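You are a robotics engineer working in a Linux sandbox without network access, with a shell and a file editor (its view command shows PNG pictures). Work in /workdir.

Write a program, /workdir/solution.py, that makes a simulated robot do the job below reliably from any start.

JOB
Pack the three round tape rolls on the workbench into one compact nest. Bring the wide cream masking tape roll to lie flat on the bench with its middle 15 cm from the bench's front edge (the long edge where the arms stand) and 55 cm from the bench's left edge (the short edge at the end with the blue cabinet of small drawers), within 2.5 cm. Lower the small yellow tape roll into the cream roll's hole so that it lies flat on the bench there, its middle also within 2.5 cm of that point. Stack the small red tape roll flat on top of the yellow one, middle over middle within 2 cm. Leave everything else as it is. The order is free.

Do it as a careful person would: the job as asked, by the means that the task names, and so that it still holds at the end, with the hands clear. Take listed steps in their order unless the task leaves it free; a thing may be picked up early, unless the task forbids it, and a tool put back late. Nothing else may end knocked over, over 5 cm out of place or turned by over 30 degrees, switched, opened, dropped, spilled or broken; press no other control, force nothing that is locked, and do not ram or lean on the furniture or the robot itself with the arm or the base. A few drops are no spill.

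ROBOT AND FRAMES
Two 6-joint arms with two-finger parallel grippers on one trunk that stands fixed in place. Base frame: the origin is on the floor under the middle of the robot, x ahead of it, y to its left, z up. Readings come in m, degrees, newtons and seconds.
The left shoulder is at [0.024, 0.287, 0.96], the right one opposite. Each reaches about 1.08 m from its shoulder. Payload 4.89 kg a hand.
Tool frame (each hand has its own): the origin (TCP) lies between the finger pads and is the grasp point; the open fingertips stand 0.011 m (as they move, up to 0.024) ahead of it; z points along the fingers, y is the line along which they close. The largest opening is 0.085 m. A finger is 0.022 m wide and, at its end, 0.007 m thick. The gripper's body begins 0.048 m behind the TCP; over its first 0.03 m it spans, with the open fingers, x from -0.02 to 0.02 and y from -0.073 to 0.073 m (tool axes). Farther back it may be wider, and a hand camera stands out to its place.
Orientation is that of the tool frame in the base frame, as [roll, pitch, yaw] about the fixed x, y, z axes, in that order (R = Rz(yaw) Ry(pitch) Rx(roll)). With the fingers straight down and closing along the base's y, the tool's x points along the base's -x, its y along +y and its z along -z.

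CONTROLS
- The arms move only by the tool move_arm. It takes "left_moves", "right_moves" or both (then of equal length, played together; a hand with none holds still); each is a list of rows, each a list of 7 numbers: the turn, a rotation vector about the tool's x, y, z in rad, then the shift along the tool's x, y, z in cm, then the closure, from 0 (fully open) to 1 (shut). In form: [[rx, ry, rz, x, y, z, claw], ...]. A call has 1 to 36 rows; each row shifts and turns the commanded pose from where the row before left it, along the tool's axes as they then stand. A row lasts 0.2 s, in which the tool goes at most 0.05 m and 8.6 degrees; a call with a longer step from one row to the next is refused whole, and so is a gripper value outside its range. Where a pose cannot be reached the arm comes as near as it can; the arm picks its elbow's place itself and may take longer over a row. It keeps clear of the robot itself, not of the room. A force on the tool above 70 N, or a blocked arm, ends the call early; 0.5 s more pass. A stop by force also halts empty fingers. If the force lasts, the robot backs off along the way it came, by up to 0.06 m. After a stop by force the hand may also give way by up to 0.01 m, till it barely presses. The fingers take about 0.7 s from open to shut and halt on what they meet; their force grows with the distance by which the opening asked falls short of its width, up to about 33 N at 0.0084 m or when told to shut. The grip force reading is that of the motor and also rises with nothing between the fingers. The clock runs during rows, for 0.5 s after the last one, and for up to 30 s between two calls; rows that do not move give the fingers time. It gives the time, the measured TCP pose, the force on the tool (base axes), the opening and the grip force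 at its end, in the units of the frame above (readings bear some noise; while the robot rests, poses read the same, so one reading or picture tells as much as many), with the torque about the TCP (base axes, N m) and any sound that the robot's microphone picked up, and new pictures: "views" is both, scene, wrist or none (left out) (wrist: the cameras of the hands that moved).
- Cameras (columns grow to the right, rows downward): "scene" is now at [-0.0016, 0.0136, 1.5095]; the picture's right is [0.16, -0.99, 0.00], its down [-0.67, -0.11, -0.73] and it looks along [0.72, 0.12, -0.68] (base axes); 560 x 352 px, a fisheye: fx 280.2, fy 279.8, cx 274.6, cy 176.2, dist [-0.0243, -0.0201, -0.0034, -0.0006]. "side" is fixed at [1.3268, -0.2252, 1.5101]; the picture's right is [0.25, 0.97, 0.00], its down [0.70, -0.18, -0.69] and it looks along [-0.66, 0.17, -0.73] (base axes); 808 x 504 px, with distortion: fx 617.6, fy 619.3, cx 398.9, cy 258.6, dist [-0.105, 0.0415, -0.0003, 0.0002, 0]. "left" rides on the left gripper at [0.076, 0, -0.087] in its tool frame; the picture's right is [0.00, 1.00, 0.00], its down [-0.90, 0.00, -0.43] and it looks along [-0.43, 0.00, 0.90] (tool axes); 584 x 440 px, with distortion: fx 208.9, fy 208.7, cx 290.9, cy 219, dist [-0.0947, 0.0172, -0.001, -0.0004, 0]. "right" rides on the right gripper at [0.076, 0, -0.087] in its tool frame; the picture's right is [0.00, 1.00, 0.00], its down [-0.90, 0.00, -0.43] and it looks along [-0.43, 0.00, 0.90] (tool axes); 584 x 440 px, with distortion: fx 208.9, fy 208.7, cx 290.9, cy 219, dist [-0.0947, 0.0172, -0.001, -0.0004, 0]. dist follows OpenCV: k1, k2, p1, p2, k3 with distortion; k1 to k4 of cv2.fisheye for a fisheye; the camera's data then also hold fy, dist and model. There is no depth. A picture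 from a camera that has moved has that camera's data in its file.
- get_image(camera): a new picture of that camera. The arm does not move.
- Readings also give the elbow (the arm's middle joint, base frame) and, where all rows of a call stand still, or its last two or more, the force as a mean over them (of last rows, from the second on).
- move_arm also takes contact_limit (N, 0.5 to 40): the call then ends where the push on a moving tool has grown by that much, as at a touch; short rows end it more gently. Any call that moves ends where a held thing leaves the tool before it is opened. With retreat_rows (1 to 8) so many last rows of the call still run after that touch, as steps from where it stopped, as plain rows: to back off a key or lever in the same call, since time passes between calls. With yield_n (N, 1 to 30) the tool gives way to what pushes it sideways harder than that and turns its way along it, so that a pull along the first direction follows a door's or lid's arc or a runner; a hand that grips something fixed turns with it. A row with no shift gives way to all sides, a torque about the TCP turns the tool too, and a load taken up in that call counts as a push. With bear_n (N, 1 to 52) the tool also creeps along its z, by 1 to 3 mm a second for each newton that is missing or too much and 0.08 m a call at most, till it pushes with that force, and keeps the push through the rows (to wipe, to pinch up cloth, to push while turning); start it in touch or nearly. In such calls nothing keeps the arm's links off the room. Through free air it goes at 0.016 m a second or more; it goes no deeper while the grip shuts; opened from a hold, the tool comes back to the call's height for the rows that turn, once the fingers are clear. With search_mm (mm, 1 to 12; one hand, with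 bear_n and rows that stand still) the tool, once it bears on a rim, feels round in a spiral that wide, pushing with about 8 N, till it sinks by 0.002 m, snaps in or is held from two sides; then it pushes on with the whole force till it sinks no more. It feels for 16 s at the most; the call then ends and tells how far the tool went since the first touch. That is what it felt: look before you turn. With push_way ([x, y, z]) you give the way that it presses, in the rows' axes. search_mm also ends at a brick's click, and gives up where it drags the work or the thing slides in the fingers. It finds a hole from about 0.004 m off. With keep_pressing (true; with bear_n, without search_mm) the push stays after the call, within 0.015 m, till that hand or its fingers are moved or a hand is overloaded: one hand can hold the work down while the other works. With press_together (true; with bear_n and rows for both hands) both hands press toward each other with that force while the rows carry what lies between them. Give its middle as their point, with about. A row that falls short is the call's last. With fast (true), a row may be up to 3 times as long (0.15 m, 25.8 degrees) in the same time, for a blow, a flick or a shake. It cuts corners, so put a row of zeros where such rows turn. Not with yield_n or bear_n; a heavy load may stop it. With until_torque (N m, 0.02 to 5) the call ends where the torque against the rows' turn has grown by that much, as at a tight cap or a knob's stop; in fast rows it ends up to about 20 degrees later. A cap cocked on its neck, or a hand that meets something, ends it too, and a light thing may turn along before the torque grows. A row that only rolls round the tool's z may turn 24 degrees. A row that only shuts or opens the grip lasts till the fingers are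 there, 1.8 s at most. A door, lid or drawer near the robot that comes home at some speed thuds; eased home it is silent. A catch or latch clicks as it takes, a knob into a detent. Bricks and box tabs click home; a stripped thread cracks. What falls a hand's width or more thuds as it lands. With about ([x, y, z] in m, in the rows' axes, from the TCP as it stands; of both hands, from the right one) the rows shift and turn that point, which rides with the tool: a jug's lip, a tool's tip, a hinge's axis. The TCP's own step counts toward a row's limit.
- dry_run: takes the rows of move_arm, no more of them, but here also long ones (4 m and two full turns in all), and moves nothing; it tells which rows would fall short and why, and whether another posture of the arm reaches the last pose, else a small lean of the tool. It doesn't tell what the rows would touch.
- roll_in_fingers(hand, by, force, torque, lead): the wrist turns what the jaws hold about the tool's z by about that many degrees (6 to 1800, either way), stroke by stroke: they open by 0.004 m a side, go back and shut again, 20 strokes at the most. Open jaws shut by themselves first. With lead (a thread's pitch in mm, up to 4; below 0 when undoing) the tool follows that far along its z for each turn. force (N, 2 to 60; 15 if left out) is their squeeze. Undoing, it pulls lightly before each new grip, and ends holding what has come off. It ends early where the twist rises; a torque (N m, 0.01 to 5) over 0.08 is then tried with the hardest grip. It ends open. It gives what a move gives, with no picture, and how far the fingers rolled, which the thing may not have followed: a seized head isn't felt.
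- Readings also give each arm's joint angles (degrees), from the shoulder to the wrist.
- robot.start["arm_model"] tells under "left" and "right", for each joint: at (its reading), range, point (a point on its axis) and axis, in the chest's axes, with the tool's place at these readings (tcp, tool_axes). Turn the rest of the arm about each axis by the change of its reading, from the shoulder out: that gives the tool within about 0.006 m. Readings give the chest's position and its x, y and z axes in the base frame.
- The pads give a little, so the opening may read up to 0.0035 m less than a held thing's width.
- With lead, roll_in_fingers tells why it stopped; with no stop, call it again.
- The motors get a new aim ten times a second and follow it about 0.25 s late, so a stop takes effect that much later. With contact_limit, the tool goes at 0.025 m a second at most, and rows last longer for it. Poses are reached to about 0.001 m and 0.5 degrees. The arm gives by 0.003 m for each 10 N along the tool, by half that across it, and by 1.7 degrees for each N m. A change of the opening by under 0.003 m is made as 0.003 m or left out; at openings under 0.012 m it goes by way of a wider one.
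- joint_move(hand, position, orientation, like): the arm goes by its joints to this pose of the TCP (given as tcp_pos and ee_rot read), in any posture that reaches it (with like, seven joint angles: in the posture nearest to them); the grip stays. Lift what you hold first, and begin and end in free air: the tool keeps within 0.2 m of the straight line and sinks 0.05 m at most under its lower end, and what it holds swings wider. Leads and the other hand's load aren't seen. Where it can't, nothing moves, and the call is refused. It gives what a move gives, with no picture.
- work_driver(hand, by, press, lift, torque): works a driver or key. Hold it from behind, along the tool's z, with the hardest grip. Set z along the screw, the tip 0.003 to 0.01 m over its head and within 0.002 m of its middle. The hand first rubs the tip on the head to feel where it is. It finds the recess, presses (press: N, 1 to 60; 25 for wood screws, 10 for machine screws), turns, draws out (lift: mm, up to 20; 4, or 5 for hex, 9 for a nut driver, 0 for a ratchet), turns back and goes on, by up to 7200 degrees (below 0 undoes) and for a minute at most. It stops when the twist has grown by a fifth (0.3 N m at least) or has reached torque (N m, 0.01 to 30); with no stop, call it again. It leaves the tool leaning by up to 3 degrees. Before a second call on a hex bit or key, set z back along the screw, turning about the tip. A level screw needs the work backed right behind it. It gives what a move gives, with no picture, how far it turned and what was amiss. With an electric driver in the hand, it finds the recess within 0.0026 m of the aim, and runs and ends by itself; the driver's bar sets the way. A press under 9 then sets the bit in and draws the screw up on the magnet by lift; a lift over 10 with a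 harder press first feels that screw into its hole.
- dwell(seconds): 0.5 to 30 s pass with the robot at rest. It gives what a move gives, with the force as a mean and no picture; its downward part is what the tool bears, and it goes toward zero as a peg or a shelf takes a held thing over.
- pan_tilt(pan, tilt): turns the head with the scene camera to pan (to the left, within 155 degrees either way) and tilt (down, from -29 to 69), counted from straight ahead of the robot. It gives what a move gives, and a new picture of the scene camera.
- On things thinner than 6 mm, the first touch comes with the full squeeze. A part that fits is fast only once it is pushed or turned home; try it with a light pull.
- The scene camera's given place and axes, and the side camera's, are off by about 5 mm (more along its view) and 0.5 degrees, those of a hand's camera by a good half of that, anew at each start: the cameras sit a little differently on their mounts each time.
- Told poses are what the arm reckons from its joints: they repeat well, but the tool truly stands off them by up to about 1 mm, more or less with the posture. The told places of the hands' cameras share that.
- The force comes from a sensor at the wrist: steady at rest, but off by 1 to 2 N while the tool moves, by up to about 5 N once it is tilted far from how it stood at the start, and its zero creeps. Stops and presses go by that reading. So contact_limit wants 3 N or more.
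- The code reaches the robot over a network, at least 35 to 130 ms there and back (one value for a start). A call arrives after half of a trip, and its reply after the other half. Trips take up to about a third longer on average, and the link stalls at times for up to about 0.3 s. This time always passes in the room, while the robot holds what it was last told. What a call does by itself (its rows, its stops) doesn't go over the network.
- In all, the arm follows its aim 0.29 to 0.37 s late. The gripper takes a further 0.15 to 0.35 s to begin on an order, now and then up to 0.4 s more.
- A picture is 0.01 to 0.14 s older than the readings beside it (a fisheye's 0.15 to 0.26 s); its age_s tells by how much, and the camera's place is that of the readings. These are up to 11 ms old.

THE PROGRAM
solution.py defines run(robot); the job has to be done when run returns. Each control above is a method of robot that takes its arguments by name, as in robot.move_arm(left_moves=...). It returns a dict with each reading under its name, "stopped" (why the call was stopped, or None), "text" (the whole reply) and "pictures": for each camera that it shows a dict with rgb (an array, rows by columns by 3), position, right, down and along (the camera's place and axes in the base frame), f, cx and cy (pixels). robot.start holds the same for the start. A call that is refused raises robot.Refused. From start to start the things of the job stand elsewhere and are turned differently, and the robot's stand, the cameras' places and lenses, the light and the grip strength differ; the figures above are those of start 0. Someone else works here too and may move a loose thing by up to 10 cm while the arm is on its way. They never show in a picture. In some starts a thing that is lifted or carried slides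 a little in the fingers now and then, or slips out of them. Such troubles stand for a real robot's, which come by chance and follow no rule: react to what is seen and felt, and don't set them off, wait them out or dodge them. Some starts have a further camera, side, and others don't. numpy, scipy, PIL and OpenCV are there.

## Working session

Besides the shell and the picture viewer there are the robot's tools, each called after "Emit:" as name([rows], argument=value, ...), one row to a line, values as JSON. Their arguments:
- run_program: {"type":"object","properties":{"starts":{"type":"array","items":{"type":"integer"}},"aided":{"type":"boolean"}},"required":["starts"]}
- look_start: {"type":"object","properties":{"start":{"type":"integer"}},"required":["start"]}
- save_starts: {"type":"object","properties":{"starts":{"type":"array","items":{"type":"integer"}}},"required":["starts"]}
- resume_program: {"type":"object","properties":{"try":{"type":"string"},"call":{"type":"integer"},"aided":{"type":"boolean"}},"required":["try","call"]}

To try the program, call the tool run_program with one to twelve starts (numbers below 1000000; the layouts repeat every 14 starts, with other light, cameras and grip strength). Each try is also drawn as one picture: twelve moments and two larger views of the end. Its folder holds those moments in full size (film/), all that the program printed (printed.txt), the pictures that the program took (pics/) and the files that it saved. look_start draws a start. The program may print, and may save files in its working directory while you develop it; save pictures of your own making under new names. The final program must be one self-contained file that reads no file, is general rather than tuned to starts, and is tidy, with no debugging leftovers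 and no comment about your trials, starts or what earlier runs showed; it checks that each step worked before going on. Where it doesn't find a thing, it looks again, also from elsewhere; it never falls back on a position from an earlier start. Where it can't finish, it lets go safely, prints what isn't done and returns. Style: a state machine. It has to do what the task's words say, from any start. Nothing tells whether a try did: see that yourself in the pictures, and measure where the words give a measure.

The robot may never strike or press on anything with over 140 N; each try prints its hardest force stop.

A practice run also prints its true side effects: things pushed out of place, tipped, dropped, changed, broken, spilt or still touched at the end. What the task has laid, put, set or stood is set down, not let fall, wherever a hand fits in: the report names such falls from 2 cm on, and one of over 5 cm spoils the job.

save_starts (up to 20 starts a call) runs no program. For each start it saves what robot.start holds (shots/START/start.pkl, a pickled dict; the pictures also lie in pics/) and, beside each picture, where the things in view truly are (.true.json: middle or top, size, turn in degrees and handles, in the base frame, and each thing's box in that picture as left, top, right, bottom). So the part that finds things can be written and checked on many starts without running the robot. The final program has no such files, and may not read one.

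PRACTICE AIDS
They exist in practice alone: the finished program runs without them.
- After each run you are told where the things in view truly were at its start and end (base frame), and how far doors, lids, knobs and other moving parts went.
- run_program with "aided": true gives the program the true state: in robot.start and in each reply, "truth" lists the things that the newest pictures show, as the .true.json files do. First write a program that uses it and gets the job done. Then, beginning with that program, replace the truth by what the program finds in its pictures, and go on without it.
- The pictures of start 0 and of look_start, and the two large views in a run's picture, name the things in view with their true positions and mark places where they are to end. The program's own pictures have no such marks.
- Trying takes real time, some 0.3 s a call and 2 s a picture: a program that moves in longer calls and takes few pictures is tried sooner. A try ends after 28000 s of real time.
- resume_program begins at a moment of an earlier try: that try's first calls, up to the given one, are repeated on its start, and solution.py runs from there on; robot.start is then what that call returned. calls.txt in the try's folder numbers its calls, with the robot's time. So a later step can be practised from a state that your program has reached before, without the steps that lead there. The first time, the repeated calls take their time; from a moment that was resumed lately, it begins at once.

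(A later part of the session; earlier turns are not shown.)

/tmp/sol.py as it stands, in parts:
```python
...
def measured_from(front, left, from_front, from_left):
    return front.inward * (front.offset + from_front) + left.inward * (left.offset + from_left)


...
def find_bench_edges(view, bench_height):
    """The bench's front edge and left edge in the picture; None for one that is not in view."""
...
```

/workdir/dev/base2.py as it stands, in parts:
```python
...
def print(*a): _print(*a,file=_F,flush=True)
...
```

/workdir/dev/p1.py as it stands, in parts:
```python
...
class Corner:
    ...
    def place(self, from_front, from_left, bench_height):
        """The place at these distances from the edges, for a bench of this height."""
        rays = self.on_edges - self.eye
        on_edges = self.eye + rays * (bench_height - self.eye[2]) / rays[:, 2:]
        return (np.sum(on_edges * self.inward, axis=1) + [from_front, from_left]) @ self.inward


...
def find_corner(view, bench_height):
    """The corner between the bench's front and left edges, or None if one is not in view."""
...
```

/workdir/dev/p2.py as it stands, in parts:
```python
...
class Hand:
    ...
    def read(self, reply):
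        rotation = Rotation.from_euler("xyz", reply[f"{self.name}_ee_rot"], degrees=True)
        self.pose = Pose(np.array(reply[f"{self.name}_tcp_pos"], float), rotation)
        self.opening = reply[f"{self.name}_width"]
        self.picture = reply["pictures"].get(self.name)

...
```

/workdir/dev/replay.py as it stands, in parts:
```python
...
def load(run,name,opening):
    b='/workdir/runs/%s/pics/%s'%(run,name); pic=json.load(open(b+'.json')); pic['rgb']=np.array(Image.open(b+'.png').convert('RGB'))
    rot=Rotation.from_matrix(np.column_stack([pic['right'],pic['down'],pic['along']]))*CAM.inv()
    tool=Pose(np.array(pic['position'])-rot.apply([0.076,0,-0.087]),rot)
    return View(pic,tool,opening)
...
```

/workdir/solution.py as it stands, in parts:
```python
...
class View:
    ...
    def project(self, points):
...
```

View /workdir/runs/018_start114/film.png

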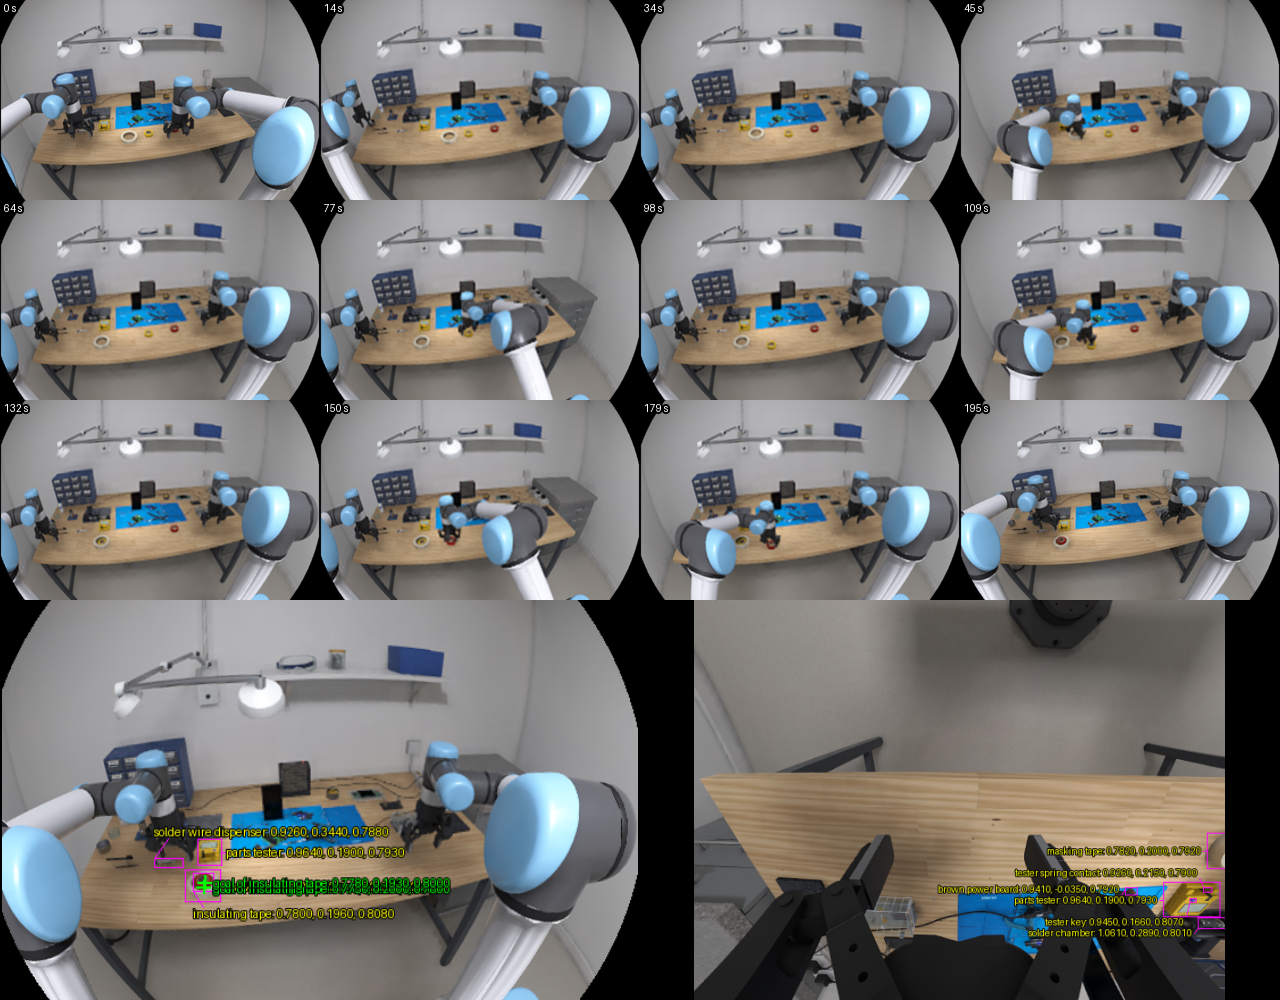

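View /workdir/runs/018_start115/film.png

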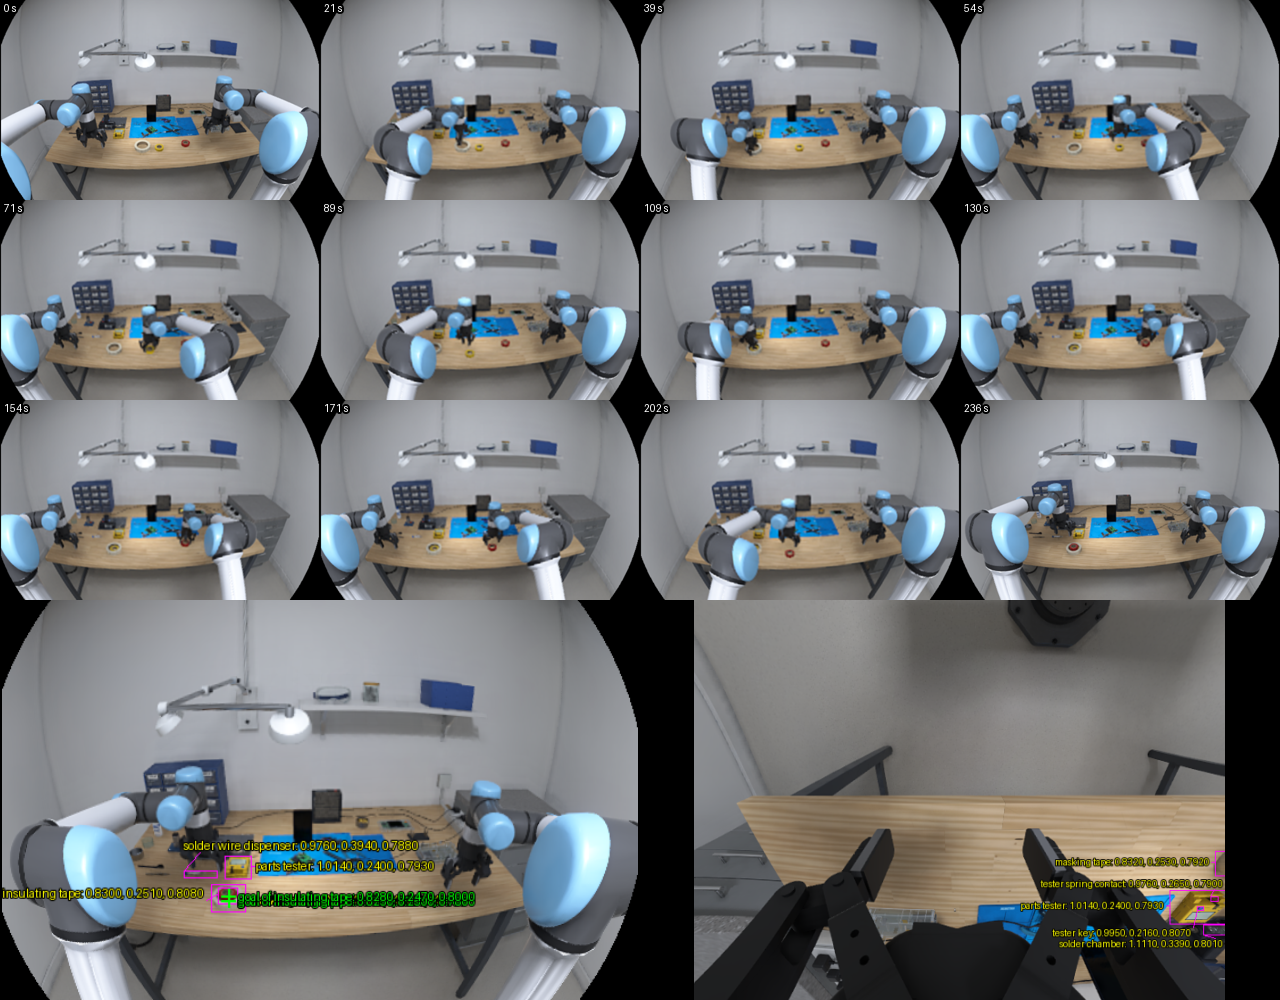

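```bash
cd /workdir && ls runs/018_start114 runs/018_start114/pics | head -80; sed -n 1,32p runs/018_start114/calls.txt | cut -c1-200; cat dev/replay.py
```

```text
runs/018_start114:
calls.txt
film
film.png
pics
printed.txt
solution.py

runs/018_start114/pics:
000_left.json
000_left.png
000_right.json
000_right.png
000_scene.json
000_scene.png
000_side.json
000_side.png
003_right.json
003_right.png
007_left.json
007_left.png
009_left.json
009_left.png
013_left.json
013_left.png
016_left.json
016_left.png
021_right.json
021_right.png
025_left.json
025_left.png
028_left.json
028_left.png
030_left.json
030_left.png
034_left.json
034_left.png
036_left.json
036_left.png
044_left.json
044_left.png
049_right.json
049_right.png
052_right.json
052_right.png
054_right.json
054_right.png
058_right.json
058_right.png
061_right.json
061_right.png
068_right.json
068_right.png
073_left.json
073_left.png
076_left.json
076_left.png
078_left.json
078_left.png
082_left.json
082_left.png
085_left.json
085_left.png
094_left.json
094_left.png
099_right.json
099_right.png
101_right.json
101_right.png
104_right.json
104_right.png
107_right.json
107_right.png
110_right.json
110_right.png
117_right.json
117_right.png
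122_left.json
122_left.png
124_left.json
1 1.9 s move_arm
2 4.0 s move_arm
3 4.9 s move_arm
4 7.6 s move_arm
5 9.3 s move_arm
6 10.2 s move_arm
7 11.2 s move_arm
8 12.2 s move_arm
9 14.3 s move_arm
10 17.8 s move_arm
11 18.7 s move_arm
12 20.2 s move_arm
13 21.1 s move_arm
14 22.5 s move_arm
15 25.6 s move_arm
16 28.9 s move_arm
17 29.8 s move_arm
18 33.6 s move_arm
19 36.7 s move_arm
20 37.6 s move_arm
21 38.8 s move_arm
22 39.7 s move_arm
23 42.6 s move_arm
24 43.5 s move_arm
25 45.4 s move_arm
26 46.5 s move_arm
27 47.5 s move_arm
28 49.8 s move_arm
29 50.7 s move_arm
30 53.6 s move_arm
31 55.4 s move_arm
32 56.9 s move_arm
"""python3 replay.py RUN file:opening ... : offline replay of the scene update on saved pictures."""
import sys,json,types,numpy as np,cv2
from PIL import Image
S=types.ModuleType('S'); sys.modules['S']=S
exec(open('/workdir/dev/p1.py').read()+open('/workdir/dev/p2.py').read(),S.__dict__)
globals().update({k:v for k,v in S.__dict__.items() if not k.startswith('__')})
CAM=Rotation.from_matrix(np.column_stack([[0,1,0],unit(np.array([-0.9041,0,-0.4274])),unit(np.array([-0.4274,0,0.9041]))]))
def load(run,name,opening):
    b='/workdir/runs/%s/pics/%s'%(run,name); pic=json.load(open(b+'.json')); pic['rgb']=np.array(Image.open(b+'.png').convert('RGB'))
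    rot=Rotation.from_matrix(np.column_stack([pic['right'],pic['down'],pic['along']]))*CAM.inv()
    tool=Pose(np.array(pic['position'])-rot.apply([0.076,0,-0.087]),rot)
    return View(pic,tool,opening)
def draw(v,rolls,label):
    im=v.picture['rgb'].copy()
    for r in rolls:
        for p in v.project(r.outline(v.camera.position,[])[0])[::3]:
            if np.all(np.abs(p)<2000): cv2.circle(im,tuple(int(q) for q in np.round(p)),1,(255,0,255),-1)
    cv2.putText(im,label,(4,14),0,0.5,(0,255,0)); return im
if __name__=='__main__':
    run=sys.argv[1]; sc=Scene(); me={}; ims=[]
    for a in sys.argv[2:]:
        name,op=a.split(':'); v=load(run,name,float(op)/1e3); h=name[4:]
        if me.get(h) is None and v.opening>0.084: me[h]=measure_mount_error(v)
        if me.get(h) is not None: v.camera=v.camera.then(me[h])
        seen=[k for k in KINDS if sc.update_roll(v,k)]
        print(name,(v.tool.position*1e3).round(),'h %.1f'%(sc.height*1e3),[(k.name+('*' if k in seen else ''),(r.centre*1e3).round(1).tolist(),round(r.tilt)) for k,r in sc.rolls.items()])
        if name[:3] in('007','009','010'):
            f,l=find_bench_edges(v,sc.height)
            if l: print('   goal',measured_from(f,l,.15,.55),'front dir',f.inward)
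        ims.append(draw(v,sc.rolls.values(),name))
    ims=ims[-6:]
    while len(ims)%3: ims.append(ims[0]*0)
    Image.fromarray(np.vstack([np.hstack(ims[i:i+3]) for i in range(0,len(ims),3)])).save('/workdir/pics/m.png')
```

```bash
cd /workdir && python3 - <<'E'
import numpy as np
# start: strip, cream, yellow, red (true end positions as reported)
D={114:((.755,-.1),(.782,.2,.792),(.778,.193,.789),(.78,.196,.808)),
115:((.805,-.05),(.832,.253,.792),(.828,.247,.789),(.83,.251,.808)),
116:((.805,-.05),(.832,.253,.792),(.827,.246,.789),(.829,.25,.808)),
117:((.805,-.05),(.834,.251,.792),(.83,.245,.789),(.833,.248,.808)),
118:((.805,-.1),(.832,.199,.792),(.829,.193,.789),(.83,.195,.808)),
119:((.805,-.05),(.829,.25,.792),(.825,.243,.789),(.826,.246,.808)),
120:((.805,-.1),(.83,.198,.792),(.826,.191,.789),(.827,.194,.808)),
121:((.755,-.05),(.779,.251,.792),(.776,.245,.789),(.776,.248,.808)),
122:((.755,-.05),(.785,.252,.792),(.781,.245,.789),(.783,.249,.808)),
123:((.805,-.05),(.833,.249,.792),(.829,.242,.789),(.831,.244,.808)),
124:((.805,-.05),(.833,.252,.792),(.829,.245,.789),(.831,.248,.808)),
125:((.805,-.05),(.831,.25,.792),(.827,.244,.789),(.828,.247,.808)),
126:((.855,-.1),(.881,.203,.792),(.878,.197,.789),(.881,.199,.808)),
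127:((.855,-.05),(.882,.251,.792),(.877,.245,.789),(.88,.248,.808))}
for s,(st,c,y,r) in D.items():
    g=np.array(st)+[.02,.3]; c,y,r=map(np.array,(c,y,r))
    print(s,'cream %.1f yellow %.1f red-on-yellow %.1f mm'%tuple(1000*np.linalg.norm(v) for v in (c[:2]-g,y[:2]-g,r[:2]-y[:2])),c[2],y[2],r[2])
E
for d in runs/018_* runs/019_*; do echo "$d: $(tr '\n' '|' < $d/printed.txt)"; done; cmp solution.py dev/final_v3.py && echo same
```

```text
114 cream 7.0 yellow 7.6 red-on-yellow 3.6 mm 0.792 0.789 0.808
115 cream 7.6 yellow 4.2 red-on-yellow 4.5 mm 0.792 0.789 0.808
116 cream 7.6 yellow 4.5 red-on-yellow 4.5 mm 0.792 0.789 0.808
117 cream 9.1 yellow 7.1 red-on-yellow 4.2 mm 0.792 0.789 0.808
118 cream 7.1 yellow 8.1 red-on-yellow 2.2 mm 0.792 0.789 0.808
119 cream 4.0 yellow 7.0 red-on-yellow 3.2 mm 0.792 0.789 0.808
120 cream 5.4 yellow 9.1 red-on-yellow 3.2 mm 0.792 0.789 0.808
121 cream 4.1 yellow 5.1 red-on-yellow 3.0 mm 0.792 0.789 0.808
122 cream 10.2 yellow 7.8 red-on-yellow 4.5 mm 0.792 0.789 0.808
123 cream 8.1 yellow 8.9 red-on-yellow 2.8 mm 0.792 0.789 0.808
124 cream 8.2 yellow 6.4 red-on-yellow 3.6 mm 0.792 0.789 0.808
125 cream 6.0 yellow 6.3 red-on-yellow 3.2 mm 0.792 0.789 0.808
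126 cream 6.7 yellow 4.2 red-on-yellow 3.6 mm 0.792 0.789 0.808
127 cream 7.1 yellow 5.4 red-on-yellow 4.2 mm 0.792 0.789 0.808
runs/018_start114: The cream roll: it is not seen where it was.|Done: the three rolls are nested at the goal.|
runs/018_start115: The red roll: it slipped out of the fingers.|The red roll: it slipped out of the fingers.|Done: the three rolls are nested at the goal.|
runs/018_start116: Done: the three rolls are nested at the goal.|
runs/018_start117: The red roll: it slipped out of the fingers.|The red roll: it slipped out of the fingers.|Done: the three rolls are nested at the goal.|
runs/018_start118: Done: the three rolls are nested at the goal.|
runs/018_start119: The red roll: it slipped out of the fingers.|Done: the three rolls are nested at the goal.|
runs/018_start120: Done: the three rolls are nested at the goal.|
runs/019_start121: Done: the three rolls are nested at the goal.|
runs/019_start122: Done: the three rolls are nested at the goal.|
runs/019_start123: The yellow roll: it slipped out of the fingers.|Done: the three rolls are nested at the goal.|
runs/019_start124: Done: the three rolls are nested at the goal.|
runs/019_start125: The red roll: it slipped out of the fingers.|The red roll: it slipped out of the fingers.|Done: the three rolls are nested at the goal.|
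runs/019_start126: The red roll: it slipped out of the fingers.|Done: the three rolls are nested at the goal.|
runs/019_start127: Done: the three rolls are nested at the goal.|
same
```

```bash
cd /workdir && python3 - <<'E'
import re
s=open('dev/replay.py').read()
s=s.replace("""            f,l=find_bench_edges(v,sc.height)
            if l: print('   goal',measured_from(f,l,.15,.55),'front dir',f.inward)""","""            c=find_corner(v,sc.height)
            if c: print('   goal',c.place(.15,.55,sc.height))""")
open('dev/replay.py','w').write(s)
E
python3 dev/replay.py 018_start114 003_right:85.1 007_left:85.1 009_left:85.1 013_left:43 016_left:85.1 021_right:85.1 025_left:43 028_left:43
```

```text
003_right [ 781. -150. 1000.] h 781.5 [('red*', [841.2, -317.4, 789.5], 0), ('yellow*', [828.2, -125.6, 789.5], 0), ('cream*', [808.5, 11.0, 794.0], 0)]
007_left [ 761.  520. 1002.] h 781.5 [('red', [841.2, -317.4, 789.5], 0), ('yellow', [828.2, -125.6, 789.5], 0), ('cream', [808.5, 11.0, 794.0], 0)]
   goal [0.78147876 0.1963993  0.        ]
009_left [ 751.  548. 1001.] h 781.5 [('red', [841.2, -317.4, 789.5], 0), ('yellow', [828.2, -125.6, 789.5], 0), ('cream', [808.5, 11.0, 794.0], 0)]
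   goal [0.78136895 0.19711307 0.        ]
013_left [775.  43. 883.] h 779.4 [('red', [841.2, -317.4, 789.5], 0), ('yellow*', [825.5, -126.2, 791.0], 0), ('cream*', [807.4, 8.7, 791.9], 0)]
016_left [775.  41. 843.] h 779.4 [('red', [841.2, -317.4, 789.5], 0), ('yellow*', [826.4, -127.2, 788.9], 0)]
021_right [835. -32. 897.] h 779.4 [('red*', [841.2, -317.4, 789.5], 0), ('yellow*', [828.0, -127.0, 788.9], 0), ('cream*', [856.3, 101.4, 791.9], 0)]
025_left [821.  73. 880.] h 779.5 [('red', [841.2, -317.4, 789.5], 0), ('yellow', [828.0, -127.0, 788.9], 0), ('cream*', [853.1, 97.1, 792.0], 0)]
028_left [818.  69. 844.] h 779.6 [('red', [841.2, -317.4, 789.5], 0), ('yellow', [828.0, -127.0, 788.9], 0), ('cream*', [853.2, 97.4, 792.1], 0)]
```

View /workdir/pics/m.png

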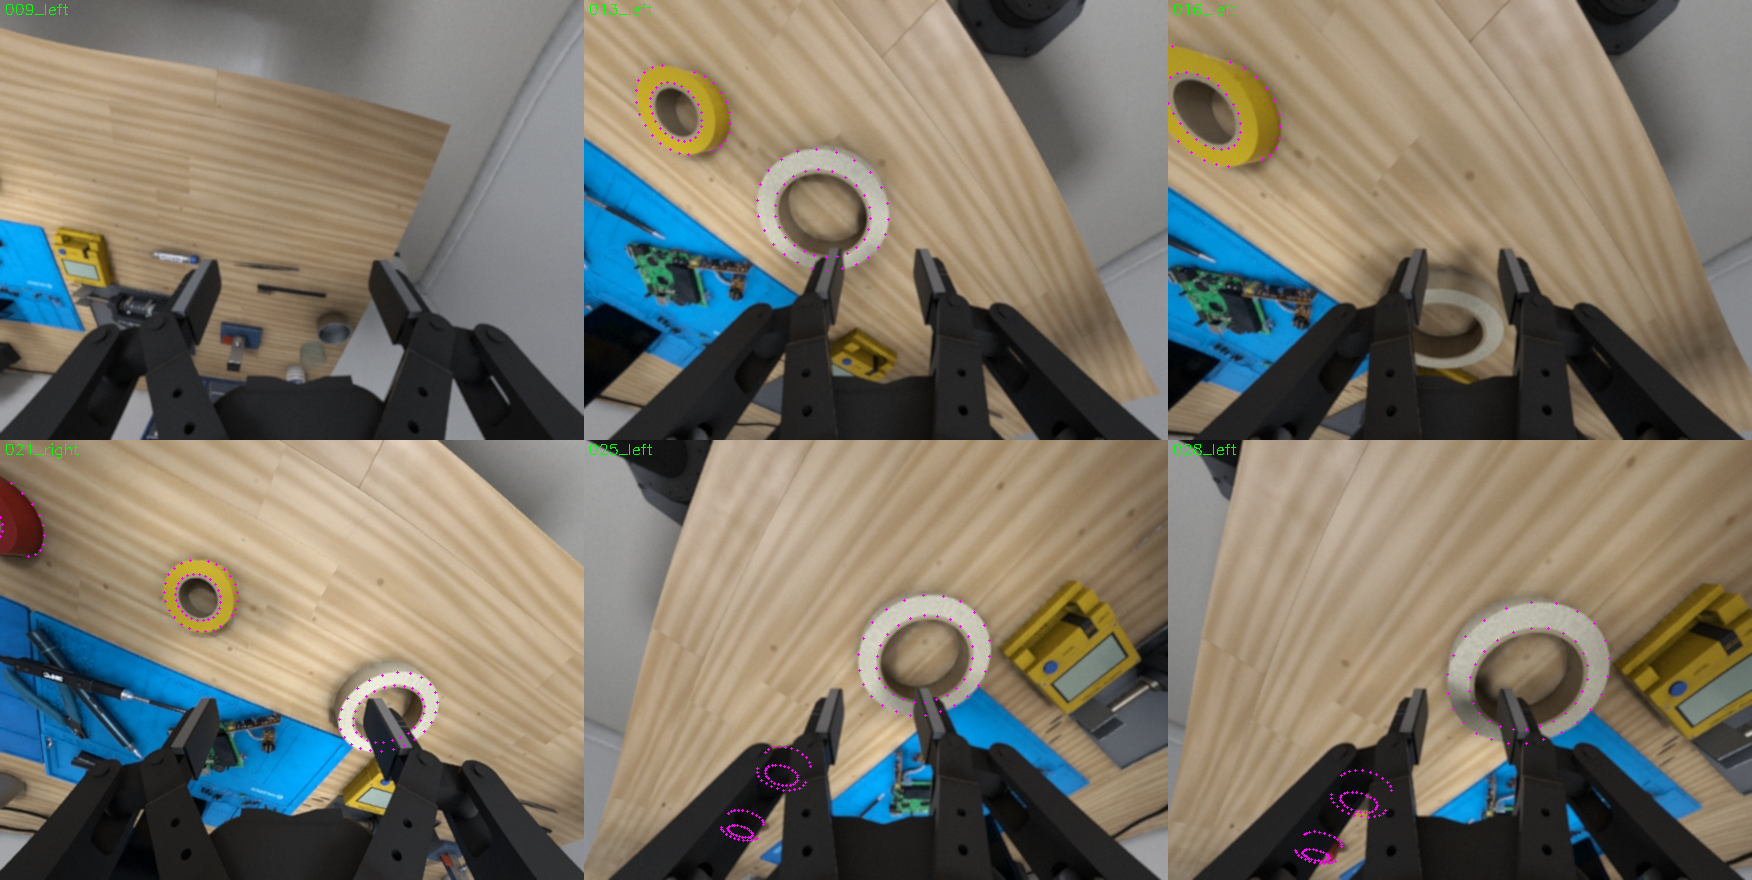

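```bash
cd /workdir && python3 - <<'E'
import glob,json,sys,numpy as np,cv2
from PIL import Image
sys.path.insert(0,'dev')
import replay as R
cream={114:(.782,.2),115:(.832,.253),116:(.832,.253),117:(.834,.251),118:(.832,.199),119:(.829,.25),120:(.83,.198),121:(.779,.251),122:(.785,.252),123:(.833,.249),124:(.833,.252),125:(.831,.25),126:(.881,.203),127:(.882,.251)}
ims=[]
for d in sorted(glob.glob('runs/018_*')+glob.glob('runs/019_*')):
    s=int(d[-3:]); f=sorted(glob.glob(d+'/pics/*_left.png'))[-2]
    v=R.load(d.split('/')[-1],f.split('/')[-1][:-4],0.085)
    c,r=v.project(np.array([[*cream[s],0.8]]))[0].round().astype(int)
    im=cv2.copyMakeBorder(v.picture['rgb'],100,100,100,100,cv2.BORDER_CONSTANT)[r+100-75:r+100+75,c+100-75:c+100+75]
    im=cv2.resize(im,(240,240),interpolation=cv2.INTER_CUBIC); cv2.putText(im,str(s),(4,16),0,0.6,(0,255,0),2); ims.append(im)
Image.fromarray(np.vstack([np.hstack(ims[:7]),np.hstack(ims[7:])])).save('pics/nests_final.png')
E
grep -nE "truth|open\(|pickle|json|import os|sleep|TODO|debug|start [0-9]" solution.py; grep -c "" solution.py
```

```text
1223
```

View /workdir/pics/nests_final.png

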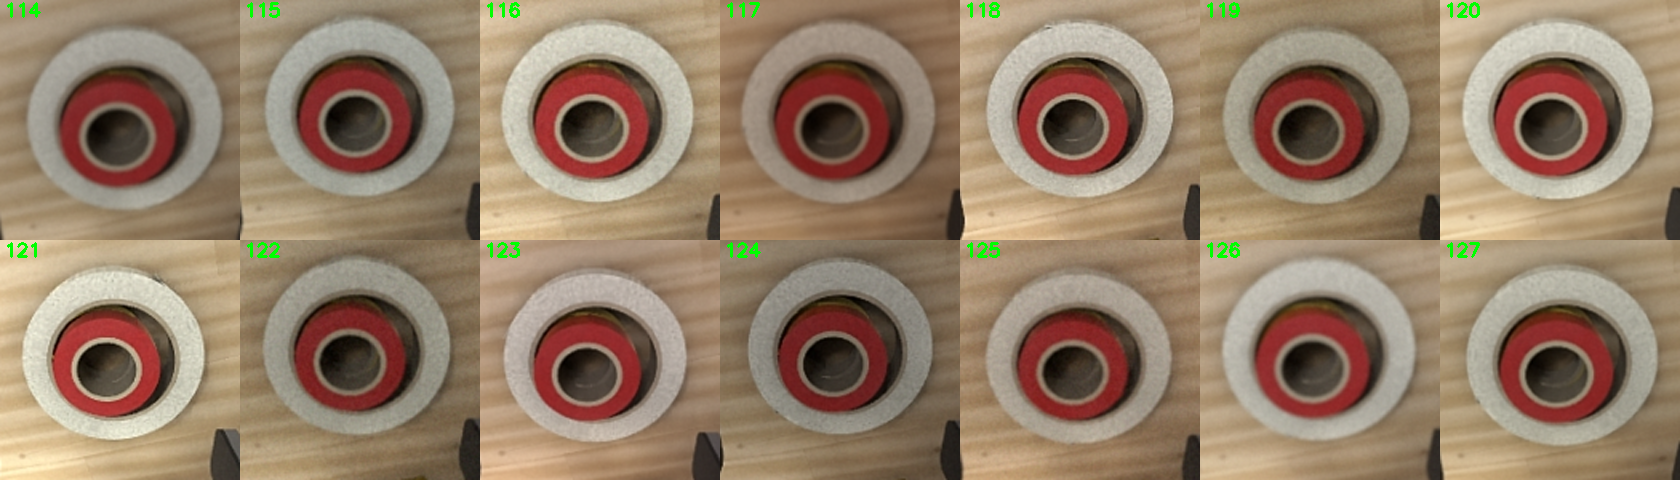

